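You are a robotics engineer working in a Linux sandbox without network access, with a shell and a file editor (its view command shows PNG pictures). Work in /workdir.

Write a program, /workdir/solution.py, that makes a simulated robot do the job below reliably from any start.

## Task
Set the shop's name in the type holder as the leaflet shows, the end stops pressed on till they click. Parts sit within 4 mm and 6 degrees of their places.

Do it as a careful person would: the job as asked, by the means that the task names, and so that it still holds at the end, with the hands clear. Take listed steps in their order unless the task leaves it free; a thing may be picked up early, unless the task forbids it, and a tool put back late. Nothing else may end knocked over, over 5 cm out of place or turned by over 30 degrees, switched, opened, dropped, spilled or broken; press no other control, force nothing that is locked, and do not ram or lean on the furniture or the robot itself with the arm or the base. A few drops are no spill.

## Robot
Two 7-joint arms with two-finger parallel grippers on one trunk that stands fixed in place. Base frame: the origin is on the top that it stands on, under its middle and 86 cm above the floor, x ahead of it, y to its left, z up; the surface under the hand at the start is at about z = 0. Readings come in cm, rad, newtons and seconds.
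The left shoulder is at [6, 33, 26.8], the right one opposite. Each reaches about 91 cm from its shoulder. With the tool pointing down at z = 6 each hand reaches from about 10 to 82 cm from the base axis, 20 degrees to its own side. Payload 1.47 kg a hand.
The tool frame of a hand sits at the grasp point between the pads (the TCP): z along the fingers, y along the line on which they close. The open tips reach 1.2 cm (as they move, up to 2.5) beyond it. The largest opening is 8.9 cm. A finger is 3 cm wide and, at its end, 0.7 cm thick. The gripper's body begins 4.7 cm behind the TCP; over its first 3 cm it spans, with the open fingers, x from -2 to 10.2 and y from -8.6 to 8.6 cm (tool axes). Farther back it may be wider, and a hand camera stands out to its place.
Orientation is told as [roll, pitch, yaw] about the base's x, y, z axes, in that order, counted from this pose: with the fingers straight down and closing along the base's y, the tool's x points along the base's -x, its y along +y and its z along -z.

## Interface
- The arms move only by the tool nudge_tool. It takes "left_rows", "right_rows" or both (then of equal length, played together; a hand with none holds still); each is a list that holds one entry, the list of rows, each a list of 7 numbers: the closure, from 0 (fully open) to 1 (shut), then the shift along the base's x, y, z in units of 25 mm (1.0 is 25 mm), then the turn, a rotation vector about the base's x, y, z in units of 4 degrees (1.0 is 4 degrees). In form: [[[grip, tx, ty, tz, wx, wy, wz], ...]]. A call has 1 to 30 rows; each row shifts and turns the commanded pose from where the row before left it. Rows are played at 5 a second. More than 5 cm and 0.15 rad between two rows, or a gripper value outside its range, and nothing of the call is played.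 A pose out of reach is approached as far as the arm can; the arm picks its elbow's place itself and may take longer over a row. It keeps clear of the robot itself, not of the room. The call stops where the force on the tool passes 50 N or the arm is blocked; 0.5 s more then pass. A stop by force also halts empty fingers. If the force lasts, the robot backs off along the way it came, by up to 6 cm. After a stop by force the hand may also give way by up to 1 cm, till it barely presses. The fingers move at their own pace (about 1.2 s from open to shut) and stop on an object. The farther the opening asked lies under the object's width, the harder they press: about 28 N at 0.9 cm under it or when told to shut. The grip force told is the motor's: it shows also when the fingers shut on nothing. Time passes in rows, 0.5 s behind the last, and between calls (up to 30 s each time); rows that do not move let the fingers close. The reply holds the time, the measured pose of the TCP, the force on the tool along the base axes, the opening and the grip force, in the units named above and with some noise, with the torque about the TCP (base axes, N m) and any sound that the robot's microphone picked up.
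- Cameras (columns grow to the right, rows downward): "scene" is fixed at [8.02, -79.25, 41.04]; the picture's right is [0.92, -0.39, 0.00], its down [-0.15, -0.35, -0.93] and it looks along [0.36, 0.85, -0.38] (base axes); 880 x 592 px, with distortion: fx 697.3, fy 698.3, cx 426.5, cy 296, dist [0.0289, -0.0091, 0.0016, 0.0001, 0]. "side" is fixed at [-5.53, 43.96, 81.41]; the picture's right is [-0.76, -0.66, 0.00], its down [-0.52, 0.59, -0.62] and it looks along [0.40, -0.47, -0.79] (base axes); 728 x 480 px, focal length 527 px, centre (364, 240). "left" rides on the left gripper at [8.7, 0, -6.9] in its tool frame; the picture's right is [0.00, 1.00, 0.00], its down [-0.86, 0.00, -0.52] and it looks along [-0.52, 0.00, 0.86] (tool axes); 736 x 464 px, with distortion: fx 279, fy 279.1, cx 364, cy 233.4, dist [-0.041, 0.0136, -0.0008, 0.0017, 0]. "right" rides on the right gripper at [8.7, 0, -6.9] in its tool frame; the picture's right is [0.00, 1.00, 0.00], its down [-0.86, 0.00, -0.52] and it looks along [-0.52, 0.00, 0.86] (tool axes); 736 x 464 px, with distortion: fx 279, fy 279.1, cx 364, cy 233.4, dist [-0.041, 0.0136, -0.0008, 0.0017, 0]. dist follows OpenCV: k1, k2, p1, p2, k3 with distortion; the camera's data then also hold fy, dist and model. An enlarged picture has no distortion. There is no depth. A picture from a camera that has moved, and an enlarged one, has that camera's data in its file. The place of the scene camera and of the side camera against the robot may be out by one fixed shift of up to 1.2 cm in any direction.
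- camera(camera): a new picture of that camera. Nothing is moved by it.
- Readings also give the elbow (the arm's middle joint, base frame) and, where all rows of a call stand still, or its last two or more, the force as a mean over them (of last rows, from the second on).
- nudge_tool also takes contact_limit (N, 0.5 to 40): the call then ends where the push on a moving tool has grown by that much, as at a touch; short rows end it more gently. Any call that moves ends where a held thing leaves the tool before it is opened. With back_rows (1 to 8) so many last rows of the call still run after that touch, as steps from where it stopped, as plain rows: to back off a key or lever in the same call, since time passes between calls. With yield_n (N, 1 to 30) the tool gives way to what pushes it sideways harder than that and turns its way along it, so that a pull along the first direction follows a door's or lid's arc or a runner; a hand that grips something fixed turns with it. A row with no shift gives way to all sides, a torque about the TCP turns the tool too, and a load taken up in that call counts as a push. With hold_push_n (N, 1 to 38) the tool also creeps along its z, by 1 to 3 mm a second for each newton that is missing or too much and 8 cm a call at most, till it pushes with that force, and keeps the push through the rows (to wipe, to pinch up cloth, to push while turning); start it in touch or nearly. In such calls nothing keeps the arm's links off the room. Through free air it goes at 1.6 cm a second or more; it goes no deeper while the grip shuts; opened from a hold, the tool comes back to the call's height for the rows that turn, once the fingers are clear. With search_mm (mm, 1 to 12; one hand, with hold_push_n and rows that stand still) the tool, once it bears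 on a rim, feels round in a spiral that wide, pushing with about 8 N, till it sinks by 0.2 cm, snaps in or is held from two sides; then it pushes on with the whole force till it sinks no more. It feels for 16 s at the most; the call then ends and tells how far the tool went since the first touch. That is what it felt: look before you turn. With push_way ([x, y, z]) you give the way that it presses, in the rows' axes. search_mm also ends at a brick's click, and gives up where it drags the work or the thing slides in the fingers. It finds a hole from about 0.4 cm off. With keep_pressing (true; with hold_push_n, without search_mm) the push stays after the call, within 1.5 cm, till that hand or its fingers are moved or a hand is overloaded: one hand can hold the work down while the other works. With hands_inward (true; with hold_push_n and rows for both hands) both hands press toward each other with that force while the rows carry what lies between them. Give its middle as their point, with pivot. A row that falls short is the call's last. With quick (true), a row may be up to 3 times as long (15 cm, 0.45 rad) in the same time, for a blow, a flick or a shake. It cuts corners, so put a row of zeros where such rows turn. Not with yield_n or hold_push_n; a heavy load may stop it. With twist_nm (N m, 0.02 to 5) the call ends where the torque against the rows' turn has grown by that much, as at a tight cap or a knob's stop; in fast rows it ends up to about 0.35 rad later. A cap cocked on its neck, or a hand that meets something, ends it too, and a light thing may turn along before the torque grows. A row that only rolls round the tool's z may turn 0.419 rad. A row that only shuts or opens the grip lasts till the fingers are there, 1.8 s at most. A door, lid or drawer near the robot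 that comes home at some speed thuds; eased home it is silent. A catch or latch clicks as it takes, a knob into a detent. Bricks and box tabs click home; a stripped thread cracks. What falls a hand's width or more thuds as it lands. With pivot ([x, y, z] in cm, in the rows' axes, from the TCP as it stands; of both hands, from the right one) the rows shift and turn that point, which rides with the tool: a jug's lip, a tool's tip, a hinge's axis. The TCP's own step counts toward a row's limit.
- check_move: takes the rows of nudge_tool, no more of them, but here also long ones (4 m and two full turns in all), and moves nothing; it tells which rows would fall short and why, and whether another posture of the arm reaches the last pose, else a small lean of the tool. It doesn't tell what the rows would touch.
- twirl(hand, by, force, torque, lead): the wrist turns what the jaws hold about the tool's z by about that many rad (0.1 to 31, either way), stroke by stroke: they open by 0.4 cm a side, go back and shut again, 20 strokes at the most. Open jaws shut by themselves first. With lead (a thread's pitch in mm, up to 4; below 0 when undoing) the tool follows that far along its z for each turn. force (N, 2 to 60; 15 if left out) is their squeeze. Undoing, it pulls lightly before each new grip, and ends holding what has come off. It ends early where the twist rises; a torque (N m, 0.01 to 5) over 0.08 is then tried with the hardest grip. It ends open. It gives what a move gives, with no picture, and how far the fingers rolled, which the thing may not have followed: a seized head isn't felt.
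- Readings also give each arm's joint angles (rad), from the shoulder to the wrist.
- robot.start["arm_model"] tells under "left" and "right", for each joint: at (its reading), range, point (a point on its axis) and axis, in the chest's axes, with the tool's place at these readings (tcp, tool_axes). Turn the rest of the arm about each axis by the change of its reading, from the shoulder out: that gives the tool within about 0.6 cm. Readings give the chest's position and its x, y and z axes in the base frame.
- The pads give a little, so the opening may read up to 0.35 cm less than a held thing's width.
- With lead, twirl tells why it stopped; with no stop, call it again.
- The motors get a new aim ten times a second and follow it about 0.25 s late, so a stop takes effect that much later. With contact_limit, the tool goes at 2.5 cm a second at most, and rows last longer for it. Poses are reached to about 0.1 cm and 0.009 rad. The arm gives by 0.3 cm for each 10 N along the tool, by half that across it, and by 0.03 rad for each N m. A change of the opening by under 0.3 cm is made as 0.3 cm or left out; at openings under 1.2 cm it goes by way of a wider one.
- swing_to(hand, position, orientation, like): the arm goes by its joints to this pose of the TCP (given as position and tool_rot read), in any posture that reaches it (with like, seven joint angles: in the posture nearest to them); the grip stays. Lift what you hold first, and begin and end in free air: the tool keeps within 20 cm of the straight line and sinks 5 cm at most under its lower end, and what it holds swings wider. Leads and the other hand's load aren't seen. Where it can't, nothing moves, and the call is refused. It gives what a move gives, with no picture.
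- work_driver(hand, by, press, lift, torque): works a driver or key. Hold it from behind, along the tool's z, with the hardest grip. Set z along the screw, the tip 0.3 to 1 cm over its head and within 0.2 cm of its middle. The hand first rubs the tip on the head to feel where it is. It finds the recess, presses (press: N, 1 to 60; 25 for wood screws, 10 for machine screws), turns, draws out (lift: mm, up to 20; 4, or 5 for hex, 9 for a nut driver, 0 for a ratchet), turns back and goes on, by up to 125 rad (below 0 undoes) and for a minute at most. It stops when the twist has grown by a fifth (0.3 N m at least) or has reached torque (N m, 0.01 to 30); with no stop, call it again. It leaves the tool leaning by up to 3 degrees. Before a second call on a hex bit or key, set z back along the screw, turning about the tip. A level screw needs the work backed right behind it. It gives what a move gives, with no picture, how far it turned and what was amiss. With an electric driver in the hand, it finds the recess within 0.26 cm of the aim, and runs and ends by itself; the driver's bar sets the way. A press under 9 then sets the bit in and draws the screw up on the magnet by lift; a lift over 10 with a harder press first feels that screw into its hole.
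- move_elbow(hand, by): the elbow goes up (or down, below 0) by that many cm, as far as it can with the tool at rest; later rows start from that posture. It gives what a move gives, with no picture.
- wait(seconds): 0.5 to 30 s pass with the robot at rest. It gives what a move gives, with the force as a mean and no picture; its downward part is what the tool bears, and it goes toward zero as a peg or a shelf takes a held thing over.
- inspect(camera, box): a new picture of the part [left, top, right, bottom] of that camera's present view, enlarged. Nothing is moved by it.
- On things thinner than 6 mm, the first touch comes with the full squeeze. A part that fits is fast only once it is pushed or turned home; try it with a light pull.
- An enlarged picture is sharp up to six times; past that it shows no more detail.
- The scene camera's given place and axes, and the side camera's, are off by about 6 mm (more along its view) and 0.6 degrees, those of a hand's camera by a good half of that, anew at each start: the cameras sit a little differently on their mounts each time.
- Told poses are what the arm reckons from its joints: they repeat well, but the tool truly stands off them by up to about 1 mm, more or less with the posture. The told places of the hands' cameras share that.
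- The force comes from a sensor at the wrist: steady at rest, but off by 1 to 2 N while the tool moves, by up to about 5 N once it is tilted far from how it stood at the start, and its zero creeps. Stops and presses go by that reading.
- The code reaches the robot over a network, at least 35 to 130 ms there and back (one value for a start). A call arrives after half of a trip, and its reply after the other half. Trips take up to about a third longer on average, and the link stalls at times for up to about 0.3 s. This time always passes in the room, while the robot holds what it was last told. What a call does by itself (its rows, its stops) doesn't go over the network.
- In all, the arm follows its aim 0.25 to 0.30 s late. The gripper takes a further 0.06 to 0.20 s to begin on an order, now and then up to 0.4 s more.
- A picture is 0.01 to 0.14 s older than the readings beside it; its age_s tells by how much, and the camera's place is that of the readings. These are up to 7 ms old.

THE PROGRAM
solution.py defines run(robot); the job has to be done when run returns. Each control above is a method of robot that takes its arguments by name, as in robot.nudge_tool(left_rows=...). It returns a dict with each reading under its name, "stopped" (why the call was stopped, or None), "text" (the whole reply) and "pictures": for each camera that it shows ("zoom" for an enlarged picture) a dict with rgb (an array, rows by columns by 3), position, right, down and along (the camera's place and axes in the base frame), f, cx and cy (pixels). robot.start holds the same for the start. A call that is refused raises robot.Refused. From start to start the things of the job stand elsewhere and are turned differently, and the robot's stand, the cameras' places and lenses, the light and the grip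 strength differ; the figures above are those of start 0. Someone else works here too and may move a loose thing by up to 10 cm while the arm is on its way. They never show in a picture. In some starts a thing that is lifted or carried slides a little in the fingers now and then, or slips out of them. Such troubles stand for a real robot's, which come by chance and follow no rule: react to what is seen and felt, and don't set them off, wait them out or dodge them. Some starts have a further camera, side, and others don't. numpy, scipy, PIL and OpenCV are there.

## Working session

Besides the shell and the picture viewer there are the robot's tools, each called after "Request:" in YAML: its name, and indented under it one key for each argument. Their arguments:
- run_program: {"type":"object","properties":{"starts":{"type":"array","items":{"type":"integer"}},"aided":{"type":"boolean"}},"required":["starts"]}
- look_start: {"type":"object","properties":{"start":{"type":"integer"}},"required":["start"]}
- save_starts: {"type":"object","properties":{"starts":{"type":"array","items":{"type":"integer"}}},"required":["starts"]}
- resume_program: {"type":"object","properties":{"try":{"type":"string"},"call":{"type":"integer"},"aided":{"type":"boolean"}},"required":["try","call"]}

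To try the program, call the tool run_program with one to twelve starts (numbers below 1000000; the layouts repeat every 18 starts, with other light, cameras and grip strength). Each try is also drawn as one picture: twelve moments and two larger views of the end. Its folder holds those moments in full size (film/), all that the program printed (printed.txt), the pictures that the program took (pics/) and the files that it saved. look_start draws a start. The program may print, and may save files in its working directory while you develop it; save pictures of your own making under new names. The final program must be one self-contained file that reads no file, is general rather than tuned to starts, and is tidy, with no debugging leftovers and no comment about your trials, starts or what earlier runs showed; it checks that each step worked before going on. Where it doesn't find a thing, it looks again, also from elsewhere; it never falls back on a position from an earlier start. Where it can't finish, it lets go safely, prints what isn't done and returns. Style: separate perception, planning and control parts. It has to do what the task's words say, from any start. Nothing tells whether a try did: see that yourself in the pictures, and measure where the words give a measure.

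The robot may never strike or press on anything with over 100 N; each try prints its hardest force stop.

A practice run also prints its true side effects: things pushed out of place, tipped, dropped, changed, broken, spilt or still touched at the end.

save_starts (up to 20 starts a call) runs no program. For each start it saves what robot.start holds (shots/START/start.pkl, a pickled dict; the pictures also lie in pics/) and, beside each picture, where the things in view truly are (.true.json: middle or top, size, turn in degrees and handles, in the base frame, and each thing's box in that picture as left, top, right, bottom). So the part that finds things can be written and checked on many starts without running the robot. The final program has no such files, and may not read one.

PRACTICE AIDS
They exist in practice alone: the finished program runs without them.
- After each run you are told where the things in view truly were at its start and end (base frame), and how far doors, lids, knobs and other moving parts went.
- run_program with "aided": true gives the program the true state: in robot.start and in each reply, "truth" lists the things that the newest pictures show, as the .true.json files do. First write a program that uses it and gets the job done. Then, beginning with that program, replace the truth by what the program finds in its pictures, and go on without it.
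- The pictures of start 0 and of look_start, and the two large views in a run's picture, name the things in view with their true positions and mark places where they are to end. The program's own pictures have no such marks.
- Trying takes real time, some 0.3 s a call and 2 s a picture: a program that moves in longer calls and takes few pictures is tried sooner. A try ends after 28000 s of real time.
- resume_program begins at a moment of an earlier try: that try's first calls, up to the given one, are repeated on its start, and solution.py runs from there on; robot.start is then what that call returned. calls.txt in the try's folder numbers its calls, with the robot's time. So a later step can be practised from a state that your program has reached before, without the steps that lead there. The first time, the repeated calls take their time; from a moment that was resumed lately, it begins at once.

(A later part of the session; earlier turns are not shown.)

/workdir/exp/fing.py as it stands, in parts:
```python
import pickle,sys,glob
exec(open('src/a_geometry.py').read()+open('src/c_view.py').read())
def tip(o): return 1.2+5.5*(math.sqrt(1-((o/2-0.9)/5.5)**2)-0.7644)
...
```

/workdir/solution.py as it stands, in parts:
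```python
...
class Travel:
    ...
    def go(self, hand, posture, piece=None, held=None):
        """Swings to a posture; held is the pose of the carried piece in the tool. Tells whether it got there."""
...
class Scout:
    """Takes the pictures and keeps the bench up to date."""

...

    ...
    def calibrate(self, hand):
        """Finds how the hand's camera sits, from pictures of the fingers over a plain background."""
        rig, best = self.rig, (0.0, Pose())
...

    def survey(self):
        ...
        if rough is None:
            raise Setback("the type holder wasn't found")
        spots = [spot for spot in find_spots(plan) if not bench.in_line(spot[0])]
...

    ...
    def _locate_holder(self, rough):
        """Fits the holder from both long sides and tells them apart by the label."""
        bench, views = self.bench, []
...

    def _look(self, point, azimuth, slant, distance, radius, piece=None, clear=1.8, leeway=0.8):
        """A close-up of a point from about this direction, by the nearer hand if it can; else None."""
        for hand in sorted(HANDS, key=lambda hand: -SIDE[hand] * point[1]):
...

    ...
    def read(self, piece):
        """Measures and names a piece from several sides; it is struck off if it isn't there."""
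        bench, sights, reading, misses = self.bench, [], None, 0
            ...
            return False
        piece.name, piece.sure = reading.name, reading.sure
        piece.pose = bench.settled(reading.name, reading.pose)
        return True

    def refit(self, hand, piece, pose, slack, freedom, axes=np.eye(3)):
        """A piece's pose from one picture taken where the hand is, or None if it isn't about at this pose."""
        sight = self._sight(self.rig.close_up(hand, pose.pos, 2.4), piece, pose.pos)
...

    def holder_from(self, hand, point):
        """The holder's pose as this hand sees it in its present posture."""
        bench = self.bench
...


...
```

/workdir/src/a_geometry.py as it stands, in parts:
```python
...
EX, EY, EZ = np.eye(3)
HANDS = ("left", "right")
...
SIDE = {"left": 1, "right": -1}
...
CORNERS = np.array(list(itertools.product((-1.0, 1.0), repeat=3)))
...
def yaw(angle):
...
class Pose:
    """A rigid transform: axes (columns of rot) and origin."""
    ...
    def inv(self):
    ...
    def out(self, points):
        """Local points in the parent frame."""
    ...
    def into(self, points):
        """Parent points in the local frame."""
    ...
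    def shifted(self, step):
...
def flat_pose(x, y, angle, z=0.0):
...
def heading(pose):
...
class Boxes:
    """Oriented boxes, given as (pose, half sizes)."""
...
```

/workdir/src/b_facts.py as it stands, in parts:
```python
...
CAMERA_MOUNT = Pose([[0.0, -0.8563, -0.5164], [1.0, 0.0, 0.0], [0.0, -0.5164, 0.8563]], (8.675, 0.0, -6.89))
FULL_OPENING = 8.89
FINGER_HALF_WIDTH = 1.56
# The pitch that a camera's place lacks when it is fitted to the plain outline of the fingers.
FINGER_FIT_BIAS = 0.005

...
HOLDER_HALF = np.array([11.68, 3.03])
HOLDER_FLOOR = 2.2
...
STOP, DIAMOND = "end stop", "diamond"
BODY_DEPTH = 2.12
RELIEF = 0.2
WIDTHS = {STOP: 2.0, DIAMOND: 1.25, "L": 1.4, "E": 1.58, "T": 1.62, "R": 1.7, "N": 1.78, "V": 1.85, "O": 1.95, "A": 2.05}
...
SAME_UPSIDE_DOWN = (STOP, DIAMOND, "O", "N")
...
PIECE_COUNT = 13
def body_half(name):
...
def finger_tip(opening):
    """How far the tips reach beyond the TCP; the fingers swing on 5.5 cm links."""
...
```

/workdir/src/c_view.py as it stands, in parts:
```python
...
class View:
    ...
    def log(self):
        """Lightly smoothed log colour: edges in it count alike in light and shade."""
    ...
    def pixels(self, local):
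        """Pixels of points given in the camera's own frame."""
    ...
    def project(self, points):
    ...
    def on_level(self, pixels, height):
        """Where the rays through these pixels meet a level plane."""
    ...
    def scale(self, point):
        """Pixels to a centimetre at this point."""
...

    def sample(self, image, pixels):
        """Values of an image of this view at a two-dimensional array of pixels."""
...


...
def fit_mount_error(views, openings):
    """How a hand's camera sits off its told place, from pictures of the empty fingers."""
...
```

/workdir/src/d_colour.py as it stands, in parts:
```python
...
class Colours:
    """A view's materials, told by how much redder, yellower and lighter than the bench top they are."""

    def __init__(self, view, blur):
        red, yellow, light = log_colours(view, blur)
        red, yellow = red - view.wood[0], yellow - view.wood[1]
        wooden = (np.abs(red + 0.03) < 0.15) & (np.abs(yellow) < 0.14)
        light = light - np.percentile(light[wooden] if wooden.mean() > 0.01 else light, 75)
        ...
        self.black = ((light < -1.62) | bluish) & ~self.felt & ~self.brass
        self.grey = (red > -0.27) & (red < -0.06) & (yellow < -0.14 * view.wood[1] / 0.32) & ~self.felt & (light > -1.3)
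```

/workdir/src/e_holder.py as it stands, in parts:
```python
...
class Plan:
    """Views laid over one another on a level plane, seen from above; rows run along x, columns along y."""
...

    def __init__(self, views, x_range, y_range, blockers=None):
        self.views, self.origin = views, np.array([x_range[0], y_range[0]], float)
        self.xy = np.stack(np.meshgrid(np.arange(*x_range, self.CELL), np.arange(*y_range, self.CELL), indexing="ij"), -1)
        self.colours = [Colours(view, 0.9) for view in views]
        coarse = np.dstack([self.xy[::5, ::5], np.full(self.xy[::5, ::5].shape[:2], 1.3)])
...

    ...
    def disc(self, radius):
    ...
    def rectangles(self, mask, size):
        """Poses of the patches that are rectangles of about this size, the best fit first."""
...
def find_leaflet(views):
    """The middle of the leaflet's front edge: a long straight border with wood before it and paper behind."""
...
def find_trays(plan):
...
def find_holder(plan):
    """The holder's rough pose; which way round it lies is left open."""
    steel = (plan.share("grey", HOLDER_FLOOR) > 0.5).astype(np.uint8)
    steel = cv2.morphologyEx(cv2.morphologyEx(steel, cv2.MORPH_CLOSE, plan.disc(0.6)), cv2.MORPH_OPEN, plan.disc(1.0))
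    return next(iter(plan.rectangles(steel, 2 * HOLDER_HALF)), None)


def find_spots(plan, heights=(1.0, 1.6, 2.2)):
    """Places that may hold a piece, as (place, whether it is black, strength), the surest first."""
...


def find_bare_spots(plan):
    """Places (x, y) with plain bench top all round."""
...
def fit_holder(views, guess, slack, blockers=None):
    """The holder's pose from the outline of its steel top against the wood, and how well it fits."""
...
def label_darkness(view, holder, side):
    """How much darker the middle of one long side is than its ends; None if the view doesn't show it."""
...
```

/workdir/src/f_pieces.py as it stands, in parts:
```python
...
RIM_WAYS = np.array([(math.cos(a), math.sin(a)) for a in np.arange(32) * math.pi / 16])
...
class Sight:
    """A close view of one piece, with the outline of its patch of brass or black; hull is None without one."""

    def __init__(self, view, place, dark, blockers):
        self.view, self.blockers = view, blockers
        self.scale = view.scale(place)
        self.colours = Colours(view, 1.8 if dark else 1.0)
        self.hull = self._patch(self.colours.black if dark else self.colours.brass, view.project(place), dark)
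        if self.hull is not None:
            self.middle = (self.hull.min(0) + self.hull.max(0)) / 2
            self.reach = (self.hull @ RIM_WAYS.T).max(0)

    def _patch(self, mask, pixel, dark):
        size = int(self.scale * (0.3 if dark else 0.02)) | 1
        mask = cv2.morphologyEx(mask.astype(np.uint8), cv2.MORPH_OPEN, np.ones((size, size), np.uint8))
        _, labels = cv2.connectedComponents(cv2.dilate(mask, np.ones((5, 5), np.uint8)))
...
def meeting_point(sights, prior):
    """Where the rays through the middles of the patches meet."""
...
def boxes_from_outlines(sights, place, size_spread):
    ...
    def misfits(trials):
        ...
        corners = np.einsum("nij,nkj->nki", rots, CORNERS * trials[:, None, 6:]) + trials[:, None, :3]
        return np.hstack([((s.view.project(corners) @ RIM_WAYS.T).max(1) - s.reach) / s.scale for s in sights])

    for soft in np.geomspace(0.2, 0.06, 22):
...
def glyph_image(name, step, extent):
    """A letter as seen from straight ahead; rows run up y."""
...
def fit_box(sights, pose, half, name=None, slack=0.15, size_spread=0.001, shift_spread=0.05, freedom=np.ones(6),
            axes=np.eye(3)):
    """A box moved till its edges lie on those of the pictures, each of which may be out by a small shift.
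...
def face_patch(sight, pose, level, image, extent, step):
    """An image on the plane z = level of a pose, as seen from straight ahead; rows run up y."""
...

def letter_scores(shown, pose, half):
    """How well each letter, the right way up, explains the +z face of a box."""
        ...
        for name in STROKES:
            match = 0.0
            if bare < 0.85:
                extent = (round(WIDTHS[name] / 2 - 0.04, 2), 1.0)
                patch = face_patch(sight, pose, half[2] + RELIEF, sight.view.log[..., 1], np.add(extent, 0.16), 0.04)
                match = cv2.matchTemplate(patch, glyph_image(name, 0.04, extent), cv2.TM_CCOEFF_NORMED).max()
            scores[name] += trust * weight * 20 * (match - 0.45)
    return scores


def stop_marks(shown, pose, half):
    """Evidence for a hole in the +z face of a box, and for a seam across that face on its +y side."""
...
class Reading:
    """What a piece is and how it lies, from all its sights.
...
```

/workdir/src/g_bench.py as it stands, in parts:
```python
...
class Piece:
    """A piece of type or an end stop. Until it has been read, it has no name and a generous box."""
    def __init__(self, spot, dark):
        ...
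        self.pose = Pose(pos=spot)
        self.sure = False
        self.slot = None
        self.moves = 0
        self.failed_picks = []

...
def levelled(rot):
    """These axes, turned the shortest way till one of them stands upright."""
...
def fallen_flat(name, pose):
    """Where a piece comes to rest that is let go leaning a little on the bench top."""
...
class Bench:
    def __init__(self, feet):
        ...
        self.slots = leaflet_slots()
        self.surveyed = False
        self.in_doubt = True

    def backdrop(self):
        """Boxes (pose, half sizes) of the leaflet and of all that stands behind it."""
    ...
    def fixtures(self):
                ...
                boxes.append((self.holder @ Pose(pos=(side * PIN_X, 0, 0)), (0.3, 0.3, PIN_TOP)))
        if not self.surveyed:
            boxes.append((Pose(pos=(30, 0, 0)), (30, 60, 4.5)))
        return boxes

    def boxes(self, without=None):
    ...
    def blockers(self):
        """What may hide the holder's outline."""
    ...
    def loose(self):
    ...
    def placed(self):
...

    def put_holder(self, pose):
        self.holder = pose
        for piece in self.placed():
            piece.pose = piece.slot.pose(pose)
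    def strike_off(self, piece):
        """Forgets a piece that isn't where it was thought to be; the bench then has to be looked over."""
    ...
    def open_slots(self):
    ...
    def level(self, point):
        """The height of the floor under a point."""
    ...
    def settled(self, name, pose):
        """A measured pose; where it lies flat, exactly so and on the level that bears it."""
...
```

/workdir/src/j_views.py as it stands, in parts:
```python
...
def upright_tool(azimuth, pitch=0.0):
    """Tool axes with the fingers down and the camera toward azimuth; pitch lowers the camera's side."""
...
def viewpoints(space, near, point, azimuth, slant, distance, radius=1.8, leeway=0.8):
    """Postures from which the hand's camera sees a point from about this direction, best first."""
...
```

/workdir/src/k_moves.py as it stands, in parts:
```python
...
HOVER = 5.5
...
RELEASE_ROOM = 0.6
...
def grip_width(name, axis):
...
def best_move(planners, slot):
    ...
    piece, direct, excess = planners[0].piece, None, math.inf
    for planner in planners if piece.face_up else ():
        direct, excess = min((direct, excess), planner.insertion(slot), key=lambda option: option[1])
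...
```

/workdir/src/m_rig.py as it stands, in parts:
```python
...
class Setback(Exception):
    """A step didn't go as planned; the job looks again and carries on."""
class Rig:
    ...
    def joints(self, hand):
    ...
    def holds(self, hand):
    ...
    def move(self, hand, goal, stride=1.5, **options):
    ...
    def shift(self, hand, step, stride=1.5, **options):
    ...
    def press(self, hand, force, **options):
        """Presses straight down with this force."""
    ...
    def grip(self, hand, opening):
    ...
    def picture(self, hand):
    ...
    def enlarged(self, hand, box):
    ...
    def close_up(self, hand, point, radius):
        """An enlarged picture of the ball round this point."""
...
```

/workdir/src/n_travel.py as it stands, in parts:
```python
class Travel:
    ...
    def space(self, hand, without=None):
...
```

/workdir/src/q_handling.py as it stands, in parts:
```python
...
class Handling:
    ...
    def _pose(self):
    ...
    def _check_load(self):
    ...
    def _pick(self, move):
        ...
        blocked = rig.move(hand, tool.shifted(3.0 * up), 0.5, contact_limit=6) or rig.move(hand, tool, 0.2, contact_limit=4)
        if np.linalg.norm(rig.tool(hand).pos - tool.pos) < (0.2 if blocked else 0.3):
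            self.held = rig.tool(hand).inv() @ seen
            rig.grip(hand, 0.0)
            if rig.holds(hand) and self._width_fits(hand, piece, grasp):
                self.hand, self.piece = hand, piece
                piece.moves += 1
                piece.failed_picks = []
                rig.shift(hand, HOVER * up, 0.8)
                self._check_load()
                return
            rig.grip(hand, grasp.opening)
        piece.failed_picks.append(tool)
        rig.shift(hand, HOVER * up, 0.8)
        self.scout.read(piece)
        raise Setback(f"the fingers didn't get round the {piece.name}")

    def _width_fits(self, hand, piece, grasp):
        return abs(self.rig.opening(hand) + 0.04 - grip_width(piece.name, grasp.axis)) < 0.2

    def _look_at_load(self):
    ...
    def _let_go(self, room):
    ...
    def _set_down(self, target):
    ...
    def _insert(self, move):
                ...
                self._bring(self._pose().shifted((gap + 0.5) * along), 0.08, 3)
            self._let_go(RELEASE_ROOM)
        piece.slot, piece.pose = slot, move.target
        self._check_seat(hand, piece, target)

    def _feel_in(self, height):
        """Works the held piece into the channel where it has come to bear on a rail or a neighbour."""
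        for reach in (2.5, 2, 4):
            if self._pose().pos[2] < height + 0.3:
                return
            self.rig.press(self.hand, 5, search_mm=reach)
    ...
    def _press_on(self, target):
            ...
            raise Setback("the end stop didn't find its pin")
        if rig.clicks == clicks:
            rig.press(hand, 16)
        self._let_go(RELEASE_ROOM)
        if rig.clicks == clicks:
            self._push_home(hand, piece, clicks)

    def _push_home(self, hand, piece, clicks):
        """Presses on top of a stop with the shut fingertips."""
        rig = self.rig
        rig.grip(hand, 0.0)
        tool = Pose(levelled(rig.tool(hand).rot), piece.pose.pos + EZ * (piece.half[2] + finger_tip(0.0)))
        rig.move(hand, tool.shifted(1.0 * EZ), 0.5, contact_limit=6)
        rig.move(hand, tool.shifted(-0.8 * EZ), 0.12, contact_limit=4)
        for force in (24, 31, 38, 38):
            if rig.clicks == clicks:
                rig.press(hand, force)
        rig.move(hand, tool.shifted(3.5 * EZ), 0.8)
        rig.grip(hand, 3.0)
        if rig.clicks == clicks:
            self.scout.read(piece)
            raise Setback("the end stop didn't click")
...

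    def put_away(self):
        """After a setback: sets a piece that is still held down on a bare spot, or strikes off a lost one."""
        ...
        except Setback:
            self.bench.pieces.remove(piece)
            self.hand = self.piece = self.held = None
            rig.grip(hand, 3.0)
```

```bash
cd /workdir && python3 - <<'E'
def sub(p,a,b,n=1):
    s=open(p).read(); assert s.count(a)>=1,(p,a); open(p,'w').write(s.replace(a,b) if n==0 else s.replace(a,b,n))
sub('src/c_view.py','''    def sample(self, image''','''    def covered(self, boxes):
        """The pixels in which these boxes (pose, half sizes) show."""
        mask = np.zeros((self.height, self.width), np.uint8)
        for pose, half in boxes:
            corners = self.pose.into(pose.out(CORNERS * half))
            if np.all(corners[:, 2] > 0.45 * np.linalg.norm(corners[:, :2], axis=1)):
                cv2.fillConvexPoly(mask, cv2.convexHull(np.round(self.pixels(corners)).astype(np.int32)), 1)
        return mask.astype(bool)

    def sample(self, image''')
sub('src/d_colour.py','''    """A view's materials, told by how much redder, yellower and lighter than the bench top they are."""

    def __init__(self, view, blur):''','''    """A view's materials, told by how much redder, yellower and lighter than the bench top they are.

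    Brass and black are left out where the ignored boxes show.
    """

    def __init__(self, view, blur, ignored=()):''')
sub('src/d_colour.py','''        self.grey = (red''','''        self.ignored = view.covered(ignored)
        self.brass, self.black = self.brass & ~self.ignored, self.black & ~self.ignored
        self.grey = (red''')
sub('src/e_holder.py','''y_range, blockers=None):''','''y_range, blockers=None, ignored=()):''')
sub('src/e_holder.py','''Colours(view, 0.9)''','''Colours(view, 0.9, ignored)''')
sub('src/e_holder.py','''    steel = cv2.morphologyEx(cv2.morphologyEx(steel, cv2.MORPH_CLOSE, plan.disc(0.6)), cv2.MORPH_OPEN, plan.disc(1.0))
    return next(iter(plan.rectangles(steel, 2 * HOLDER_HALF)), None)
''','''    steel = cv2.morphologyEx(cv2.morphologyEx(steel, cv2.MORPH_CLOSE, plan.disc(0.6)), cv2.MORPH_OPEN, plan.disc(1.0))
    return next(iter(plan.rectangles(steel, 2 * HOLDER_HALF)), None)
''')
sub('src/e_holder.py','heights=(1.0, 1.6, 2.2)','heights=(1.0, 1.6, 2.2, 3.4)')
sub('src/f_pieces.py','''    """A close view of one piece, with the outline of its patch of brass or black; hull is None without one."""

    def __init__(self, view, place, dark, blockers):
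        self.view, self.blockers = view, blockers
        self.scale = view.scale(place)
        self.colours = Colours(view, 1.8 if dark else 1.0)
''','''    """A close view of one piece, with the outline of its patch of brass or black; hull is None without one.

    reach tells how far the patch goes in each direction, cut where it runs into one of the ignored boxes.
    """

    def __init__(self, view, place, dark, blockers, ignored=()):
        self.view, self.blockers = view, blockers
        self.scale = view.scale(place)
        self.colours = Colours(view, 1.8 if dark else 1.0, ignored)
''')
sub('src/f_pieces.py','''            self.reach = (self.hull @ RIM_WAYS.T).max(0)
''','''            self.reach = (self.hull @ RIM_WAYS.T).max(0)
            border = cv2.dilate(self.colours.ignored.astype(np.uint8), np.ones((9, 9), np.uint8))
            columns, rows = self.hull[(self.hull @ RIM_WAYS.T).argmax(0)].astype(int).T
            self.cut = border[rows, columns] > 0
''')
sub('src/f_pieces.py','''        return np.hstack([((s.view.project(corners) @ RIM_WAYS.T).max(1) - s.reach) / s.scale for s in sights])
''','''        beyond = np.hstack([((s.view.project(corners) @ RIM_WAYS.T).max(1) - s.reach) / s.scale for s in sights])
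        return np.where(np.hstack([s.cut for s in sights]), np.minimum(beyond, 0), beyond)
''')
sub('src/f_pieces.py','''def letter_scores(shown, pose, half):''','''def letter_match(sight, pose, name, leeway=0.16):
    """How well a letter, the right way up, matches the face of a piece at about this pose."""
    extent = (round(WIDTHS[name] / 2 - 0.04, 2), 1.0)
    patch = face_patch(sight, pose, body_half(name)[2] + RELIEF, sight.view.log[..., 1], np.add(extent, leeway), 0.04)
    return cv2.matchTemplate(patch, glyph_image(name, 0.04, extent), cv2.TM_CCOEFF_NORMED).max()


def letter_scores(shown, pose, half):''')
sub('src/f_pieces.py','''            match = 0.0
            if bare < 0.85:
                extent = (round(WIDTHS[name] / 2 - 0.04, 2), 1.0)
                patch = face_patch(sight, pose, half[2] + RELIEF, sight.view.log[..., 1], np.add(extent, 0.16), 0.04)
                match = cv2.matchTemplate(patch, glyph_image(name, 0.04, extent), cv2.TM_CCOEFF_NORMED).max()
''','''            match = letter_match(sight, pose.shifted(pose.rot[:, 2] * (half - body_half(name))[2]), name) * (bare < 0.85)
''')
sub('src/f_pieces.py','''def stop_marks(shown''','''def shows_piece(sight, pose, name):
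    """Whether a sight shows this piece face up within a few millimetres of a pose."""
    if name == STOP:
        return face_patch(sight, pose, body_half(STOP)[2], sight.colours.brass | sight.colours.wood, (0.8, 0.8), 0.1).mean() < 0.3
    return letter_match(sight, pose, name, 0.24) > 0.55


def stop_marks(shown''')
sub('src/g_bench.py','''        self.moves = 0
''','''        self.moves = self.readings = 0
''')
sub('src/g_bench.py','''    def put_holder(self, pose):''','''    def line_boxes(self):
        """Boxes round the pieces that are set and round their mirror images in the steel."""
        return [(piece.pose.shifted(-0.9 * EZ), piece.half + (0.15, 0.15, 1.2)) for piece in self.placed()]

    def slot_under(self, piece):
        """The open slot in which a piece already sits, if there is one."""
        for slot in self.open_slots():
            offset = slot.pose(self.holder).inv() @ piece.pose
            way = abs(offset.rot[1, 1]) if piece.name in SAME_UPSIDE_DOWN else offset.rot[1, 1]
            if slot.name == piece.name != STOP and np.abs(offset.pos).max() < 0.3 and min(way, offset.rot[2, 2]) > 0.99:
                return slot
        return None

    def put_holder(self, pose):''')
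sub('src/k_moves.py','''    for planner in planners if piece.face_up else ():''','''    for planner in planners if piece.face_up and piece.name == slot.name else ():''')
E
cat > src/p_scout.py <<'E'


# --------------------------------------------------------------------------
# Control: looking
# --------------------------------------------------------------------------

class Scout:
    """Takes the pictures and keeps the bench up to date."""

    # Camera places (x, y) for the left hand, each with the side of the hand that the camera is on.
    STATIONS = (((25, 46), math.pi / 2), ((36, 28), 0.0), ((25, 5), -math.pi / 2), ((19, 17), math.pi))
    GOOD_FIT = 0.55
    SURE_SPOT = 1.35

    def __init__(self, rig, bench, travel):
        self.rig, self.bench, self.travel = rig, bench, travel
        self.surveys = 0
        self.holder_missed = False

    def calibrate(self, hand):
        """Finds how the hand's camera sits, from pictures of the fingers over a plain background."""
        rig, best = self.rig, (0.0, Pose())
        for x, y in ((38, 44), (40, 30), (28, 50), (40, 14), (24, 10)):
            if not self.travel.reach(hand, Pose(upright_tool(math.pi, -0.3), (x, y * SIDE[hand], 13))):
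                continue
            views, openings = [], []
            for opening, box in ((3.0, (272, 250, 456, 366)), (FULL_OPENING, (131, 255, 315, 371)),
                                 (FULL_OPENING, (413, 255, 597, 371))):
                rig.grip(hand, opening)
                views.append(rig.enlarged(hand, box))
                openings.append(rig.opening(hand))
            error, share = fit_mount_error(views, openings)
            best = max(best, (share, error), key=lambda item: item[0])
            if share > 0.95:
                break
        rig.mount_error[hand] = best[1]

    def survey(self, afresh=False):
        """Looks over the whole bench, then reads whatever is not where it was known to be, or all afresh."""
        bench, views = self.bench, self._overview()
        bench.leaflet = bench.leaflet or find_leaflet(views)
        plan = self._plan(views)
        bench.trays = max(find_trays(plan), bench.trays, key=len)
        bench.bare_spots = find_bare_spots(plan)
        rough, spots = find_holder(plan), find_spots(plan)
        if rough is not None and (bench.holder is None or self.holder_missed):
            if bench.holder is None:
                self._note_spots([spot for spot in spots if spot[2] > self.SURE_SPOT])
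            self._locate_holder(rough)
            spots = find_spots(self._plan(views)) if bench.placed() else spots
        if bench.holder is None:
            raise Setback("the type holder wasn't found")
        shown = self._note_spots([spot for spot in spots if spot[2] > self.SURE_SPOT])
        for piece in sorted(bench.loose(), key=lambda piece: piece.pose.pos[1]):
            if afresh or piece.name is None or piece not in shown:
                self.read(piece)
        for spot in spots:
            if spot[2] <= self.SURE_SPOT and len(bench.pieces) < PIECE_COUNT:
                for piece in self._note_spots([spot]):
                    if piece.name is None:
                        self.read(piece)
        bench.in_doubt = False

    def _overview(self):
        """Pictures from high up all round; each survey takes them from slightly other places."""
        views, veer = [], (0.0, 0.5, -0.5)[self.surveys % 3]
        self.surveys += 1
        for hand in HANDS:
            self.rig.grip(hand, FULL_OPENING)
            for (x, y), azimuth in self.STATIONS:
                rot = upright_tool(SIDE[hand] * (azimuth + veer), -0.15)
                eye = np.array([x + 4 * abs(veer), SIDE[hand] * (y + 6 * veer), 33])
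                if self.travel.reach(hand, Pose(rot, eye - rot @ CAMERA_MOUNT.pos)):
                    views.append(self.rig.picture(hand))
        if not views:
            raise Setback("no view of the bench was reached")
        return views

    def _plan(self, views):
        return Plan(views, (0, 54), (-62, 62), Boxes(self.bench.backdrop()), self.bench.line_boxes())

    def _note_spots(self, spots):
        """The pieces that these spots show; a new one is added for each spot that none explains."""
        bench, shown = self.bench, []
        for place, dark, _ in spots:
            known = [piece for piece in bench.loose()
                     if piece.dark == dark and np.linalg.norm(piece.pose.pos[:2] - place[:2]) < 1.5]
            if not known:
                known = [Piece(np.r_[place[:2], bench.level(place) + 1.1], dark)]
                bench.pieces += known
            shown += known
        return shown

    def _locate_holder(self, rough):
        """Fits the holder from both long sides and tells them apart by the label."""
        bench, views, before = self.bench, [], self.bench.holder
        bench.holder, bench.surveyed = rough, True
        try:
            for attempt, azimuth in enumerate(heading(rough) + np.array([0.5, -0.5, 0.3, -0.7, 0.7, -0.3]) * math.pi):
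                view = self._look(rough.pos + 2.5 * EZ, azimuth, 0.6 + 0.1 * (attempt // 2), 27, 9.5, clear=3.0)
                views += [view] if view else []
                if attempt % 2 and views:
                    holder, share = fit_holder(views, rough, 0.5, bench.blockers())
                    votes = label_votes(views, holder)
                    if share > 0.5 and abs(votes) > (0.25 if attempt < 5 else 0.08):
                        before = flat_pose(*holder.pos[:2], heading(holder) + math.pi * (votes < 0))
                        return
        finally:
            bench.put_holder(before)

    def _look(self, point, azimuth, slant, distance, radius, piece=None, clear=1.8, leeway=0.8):
        """A close-up of a point from about this direction, by the nearer hand if it can; else None."""
        for hand in sorted(HANDS, key=lambda hand: -SIDE[hand] * point[1]):
            options = viewpoints(self.travel.space(hand, piece), self.rig.joints(hand), point, azimuth, slant,
                                 distance, clear, leeway)
            for posture in itertools.islice(options, 3):
                self.rig.grip(hand, FULL_OPENING)
                if self.travel.go(hand, posture):
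                    return self.rig.close_up(hand, point, radius)
        return None

    def _sight(self, view, piece, place, ignored=()):
        return Sight(view, place, piece.dark, Boxes(self.bench.boxes(piece)[1:]), ignored)

    def read(self, piece):
        """Measures and names a piece from several sides; it is struck off if it isn't there."""
        bench, sights, reading, misses = self.bench, [], None, 0
        place, slant = piece.pose.pos, 0.85 if piece.dark else 0.72
        count, first = 4 if piece.dark else 3, math.pi + 0.7 * piece.readings
        piece.readings += 1
        for k in range(count + 3):
            azimuth, lean, leeway = first + 2 * math.pi * (k + 0.5 * (k >= count)) / count, slant, 0.8
            if reading is not None and not reading.sure and abs(reading.wanted[2]) < 0.6:
                wanted = reading.wanted
                azimuth, lean, leeway = math.atan2(wanted[1], wanted[0]) + 0.4 * (k % 3 - 1), 1.05, 0.5
            view = self._look(place, azimuth, lean, 22, 2.8, piece, leeway=leeway)
            sight = view and self._sight(view, piece, place, bench.line_boxes())
            if sight and sight.hull is not None:
                sights.append(sight)
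                place = meeting_point(sights, place) if sights[1:] else view.on_level(sight.middle, place[2])[0]
            elif sight:
                misses += 1
                if misses > len(sights) + 1:
                    break
            if k >= count - 1 and sights[1:] and (reading is None or sight is sights[-1]):
                reading = Reading(sights, place, piece.dark)
                if reading.sure and reading.share > 0.7:
                    break
        others = [other for other in bench.pieces if other is not piece and other.name is not None]
        if (reading is None or reading.share < self.GOOD_FIT
                or any(np.linalg.norm(other.pose.pos - reading.pose.pos) < 1.0 for other in others)):
            bench.strike_off(piece)
            return
        piece.name, piece.sure = reading.name, reading.sure
        piece.pose = bench.settled(reading.name, reading.pose)
        piece.slot = bench.slot_under(piece)

    def refit(self, hand, piece, pose, slack, freedom, axes=np.eye(3)):
        """A piece's pose from one picture taken where the hand is, or None if it isn't about at this pose."""
        sight = self._sight(self.rig.close_up(hand, pose.pos, 2.4), piece, pose.pos)
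        if sight.hull is None:
            return None
        fits = [fit_box([sight], pose, piece.half, piece.name, reach, shift_spread=0.01, freedom=freedom, axes=axes)
                for reach in (slack / 2, slack)]
        pose = max(fits, key=lambda fit: fit[2])[0]
        pose, _, share = fit_box([sight], pose, piece.half, piece.name, 0.1, shift_spread=0.01, freedom=freedom, axes=axes)
        return pose if share > self.GOOD_FIT else None

    def holder_from(self, hand, point):
        """The holder's pose as this hand sees it in its present posture."""
        bench = self.bench
        view = self.rig.close_up(hand, np.r_[point[:2], HOLDER_FLOOR], 7.0)
        holder, share = fit_holder([view], bench.holder, 0.2, bench.blockers())
        looked_up, self.holder_missed = self.holder_missed, share < 0.5
        if self.holder_missed and not looked_up:
            bench.in_doubt = True
            raise Setback("the type holder isn't where it was seen")
        return bench.holder if self.holder_missed else holder

    def sees_set(self, hand, piece, pose):
        """Whether a piece shows in its slot, from where the hand is or else from beside the holder."""
        sight = self._sight(self.rig.close_up(hand, pose.pos, 2.4), piece, pose.pos)
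        return shows_piece(sight, pose, piece.name) or not self.unseen([piece], 2.8)

    def unseen(self, pieces, radius):
        """Those of these set pieces that show in their slots from neither long side of the holder."""
        middle = np.mean([piece.pose.pos for piece in pieces], axis=0) + 2.5 * EZ
        for side in (0.5, -0.5, 0.35, -0.65):
            view = pieces and self._look(middle, heading(self.bench.holder) + side * math.pi, 0.55, 22, radius, clear=1.0)
            if view:
                pieces = [piece for piece in pieces
                          if not shows_piece(self._sight(view, piece, piece.pose.pos), piece.pose, piece.name)]
        return pieces
E
cat >> src/e_holder.py <<'E'


def label_votes(views, holder):
    """Evidence that the label is on the holder's -y side; below zero if it is on the other."""
    shades = [[shade for view in views if (shade := label_darkness(view, holder, side)) is not None] for side in (-1, 1)]
    return sum(sign * (np.median(seen) - 0.22) for sign, seen in zip((1, -1), shades) if seen)
E
python3 - <<'E'
def sub(p,a,b,n=1):
    s=open(p).read(); assert s.count(a)>=1,(p,a); open(p,'w').write(s.replace(a,b) if n==0 else s.replace(a,b,n))
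sub('src/g_bench.py','''        self.holder = pose
        for piece in self.placed():''','''        self.holder = pose
        for piece in self.placed():''')
sub('src/g_bench.py','''        self.surveyed = False
''','')
sub('src/g_bench.py','''        if not self.surveyed:
            boxes.append((Pose(pos=(30, 0, 0)), (30, 60, 4.5)))
''','''        else:
            boxes.append((Pose(pos=(30, 0, 0)), (30, 60, 4.5)))
''')
sub('src/p_scout.py','''        bench, views, before = self.bench, [], self.bench.holder
        bench.holder, bench.surveyed = rough, True
''','''        bench, views, known = self.bench, [], self.bench.holder
        bench.holder = rough
''')
sub('src/p_scout.py','before = flat_pose','known = flat_pose')
sub('src/p_scout.py','put_holder(before)','put_holder(known)')

H='src/q_handling.py'
sub(H,'''        if np.linalg.norm(rig.tool(hand).pos - tool.pos) < (0.2 if blocked else 0.3):
            self.held = rig.tool(hand).inv() @ seen
            rig.grip(hand, 0.0)
            if rig.holds(hand) and self._width_fits(hand, piece, grasp):
                self.hand, self.piece = hand, piece
                piece.moves += 1
                piece.failed_picks = []
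                rig.shift(hand, HOVER * up, 0.8)
                self._check_load()
                return
            rig.grip(hand, grasp.opening)
        piece.failed_picks.append(tool)
        rig.shift(hand, HOVER * up, 0.8)
        self.scout.read(piece)
        raise Setback(f"the fingers didn't get round the {piece.name}")

    def _width_fits(self, hand, piece, grasp):
        return abs(self.rig.opening(hand) + 0.04 - grip_width(piece.name, grasp.axis)) < 0.2
''','''        width = None
        if np.linalg.norm(rig.tool(hand).pos - tool.pos) < (0.2 if blocked else 0.3):
            self.held = rig.tool(hand).inv() @ seen
            rig.grip(hand, 0.0)
            width = rig.opening(hand) + PAD_GIVE if rig.holds(hand) else None
        fits = width is not None and abs(width - grip_width(piece.name, grasp.axis)) < 0.22
        if fits and not (move.slot and self._held_crosswise(piece, width)):
            self.hand, self.piece = hand, piece
            piece.moves += 1
            piece.failed_picks = []
            rig.shift(hand, HOVER * up, 0.8)
            self._check_load()
            return
        rig.grip(hand, grasp.opening)
        rig.shift(hand, HOVER * up, 0.8)
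        if fits:
            piece.pose, piece.turned_by_touch = seen @ Pose(yaw(math.pi / 2)), True
            raise Setback(f"the {piece.name} stands a quarter turn from how it looked")
        piece.failed_picks.append(tool)
        self.scout.read(piece)
        raise Setback(f"the fingers didn't get round the {piece.name}")

    @staticmethod
    def _held_crosswise(piece, width):
        """Whether the grip's width shows that a near-square piece is held by its narrower side."""
        return piece.name in (STOP, "O") and not piece.turned_by_touch and width < BODY_DEPTH - 0.05
''')
sub('src/g_bench.py','''        self.sure = False
''','''        self.sure = self.turned_by_touch = False
''')
sub('src/p_scout.py','''        piece.name, piece.sure = reading.name, reading.sure
''','''        piece.name, piece.sure, piece.turned_by_touch = reading.name, reading.sure, False
''')
sub('src/b_facts.py','''FINGER_HALF_WIDTH = 1.56
''','''FINGER_HALF_WIDTH = 1.56
PAD_GIVE = 0.04
''')
sub(H,'''            self._let_go(RELEASE_ROOM)
        piece.slot, piece.pose = slot, move.target
        self._check_seat(hand, piece, target)
''','''            self._let_go(RELEASE_ROOM)
        if piece.pose.pos[2] > target.pos[2] + 0.3 and piece.name != STOP:
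            self._press_top(hand, target.out(EZ * (piece.half[2] + RELIEF)), (6,))
        piece.slot, piece.pose = slot, move.target
        if not self.scout.sees_set(hand, piece, target):
            name, piece.slot = piece.name, None
            self.scout.read(piece)
            raise Setback(f"the {name} doesn't show in its place")
''')
s=open(H).read()
a=s.index("        if rig.clicks == clicks:\n            self._push_home"); b=s.index("    def put_away")
s=s[:a]+'''        if rig.clicks == clicks:
            self._press_top(hand, piece.pose.pos + EZ * piece.half[2], (24, 31, 38, 38))
        if rig.clicks == clicks:
            self.scout.read(piece)
            raise Setback("the end stop didn't click")

    def _press_top(self, hand, top, forces):
        """Presses on the top of a piece with the shut fingertips, with each force in turn till it clicks."""
        rig, clicks = self.rig, self.rig.clicks
        rig.grip(hand, 0.0)
        tool = Pose(levelled(rig.tool(hand).rot), top + EZ * finger_tip(0.0))
        if not rig.move(hand, tool.shifted(1.5 * EZ), 0.5, contact_limit=6):
            rig.move(hand, tool.shifted(-0.8 * EZ), 0.12, contact_limit=3)
            for force in forces:
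                if rig.clicks == clicks:
                    rig.press(hand, force)
        rig.move(hand, tool.shifted(4.0 * EZ), 0.8)
        rig.grip(hand, 3.0)

'''+s[b:]
s=s.replace('''            self.bench.pieces.remove(piece)
            self.hand = self.piece = self.held = None
            rig.grip(hand, 3.0)
''','''            if self.piece is not None:
                if rig.holds(hand):
                    self._set_down(fallen_flat(piece.name, self._pose()))
                else:
                    self.bench.strike_off(piece)
                    self.hand = self.piece = self.held = None
                    rig.grip(hand, 3.0)
''')
open(H,'w').write(s)
E
sed -n '/def put_away/,$p' src/q_handling.py
```

```text
    def put_away(self):
        """After a setback: sets a piece that is still held down on a bare spot, or strikes off a lost one."""
        rig, hand, piece = self.rig, self.hand, self.piece
        if piece is None:
            return
        try:
            if self._pose().pos[2] < 7.0:
                rig.shift(hand, way_out(rig.tool(hand)) * (8.0 - self._pose().pos[2]), 0.8)
            self._check_load()
            planner = Planner(hand, self.travel.space(hand, piece), rig.joints(hand), self.bench, piece)
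            rot = levelled(self._pose().rot)
            for target, posture in planner.puts(Pose(rot, EZ * rest_height(piece.name, rot)), self.held.inv(), planner.near):
                if self.travel.go(hand, posture, piece, self.held):
                    self._set_down(target)
                    return
            self._set_down(fallen_flat(piece.name, self._pose()))
        except Setback:
            if self.piece is not None:
                if rig.holds(hand):
                    self._set_down(fallen_flat(piece.name, self._pose()))
                else:
                    self.bench.strike_off(piece)
                    self.hand = self.piece = self.held = None
                    rig.grip(hand, 3.0)
```

```bash
cd /workdir && wc -l src/*.py && cat build.sh
```

```text
   147 src/a_geometry.py
    89 src/b_facts.py
   192 src/c_view.py
    36 src/d_colour.py
   147 src/e_holder.py
   265 src/f_pieces.py
   165 src/g_bench.py
   118 src/h_arm.py
   127 src/i_space.py
    37 src/j_views.py
   250 src/k_moves.py
   113 src/m_rig.py
    71 src/n_travel.py
   193 src/p_scout.py
   199 src/q_handling.py
    62 src/r_job.py
     4 src/z_run.py
  2215 total
#!/bin/bash
# build.sh [final | path/to/job_NNNN.pkl]
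cd /workdir
if [ "$1" = final ]; then cat src/[a-z]_*.py > solution.py
else
  cat src/[a-y]_*.py exp/dev.py > solution.py
  python3 - "$1" >> solution.py <<'P'
import sys,base64,zlib,re
f=sys.argv[1]
print('RESUME=None' if not f else 'RESUME=(%d,%r)'%(int(re.search(r'job_(\d+)',f)[1]),base64.b64encode(zlib.compress(open(f,'rb').read())).decode()))
P
fi
python3 -c "import ast;ast.parse(open('solution.py').read())" && wc -l solution.py
```

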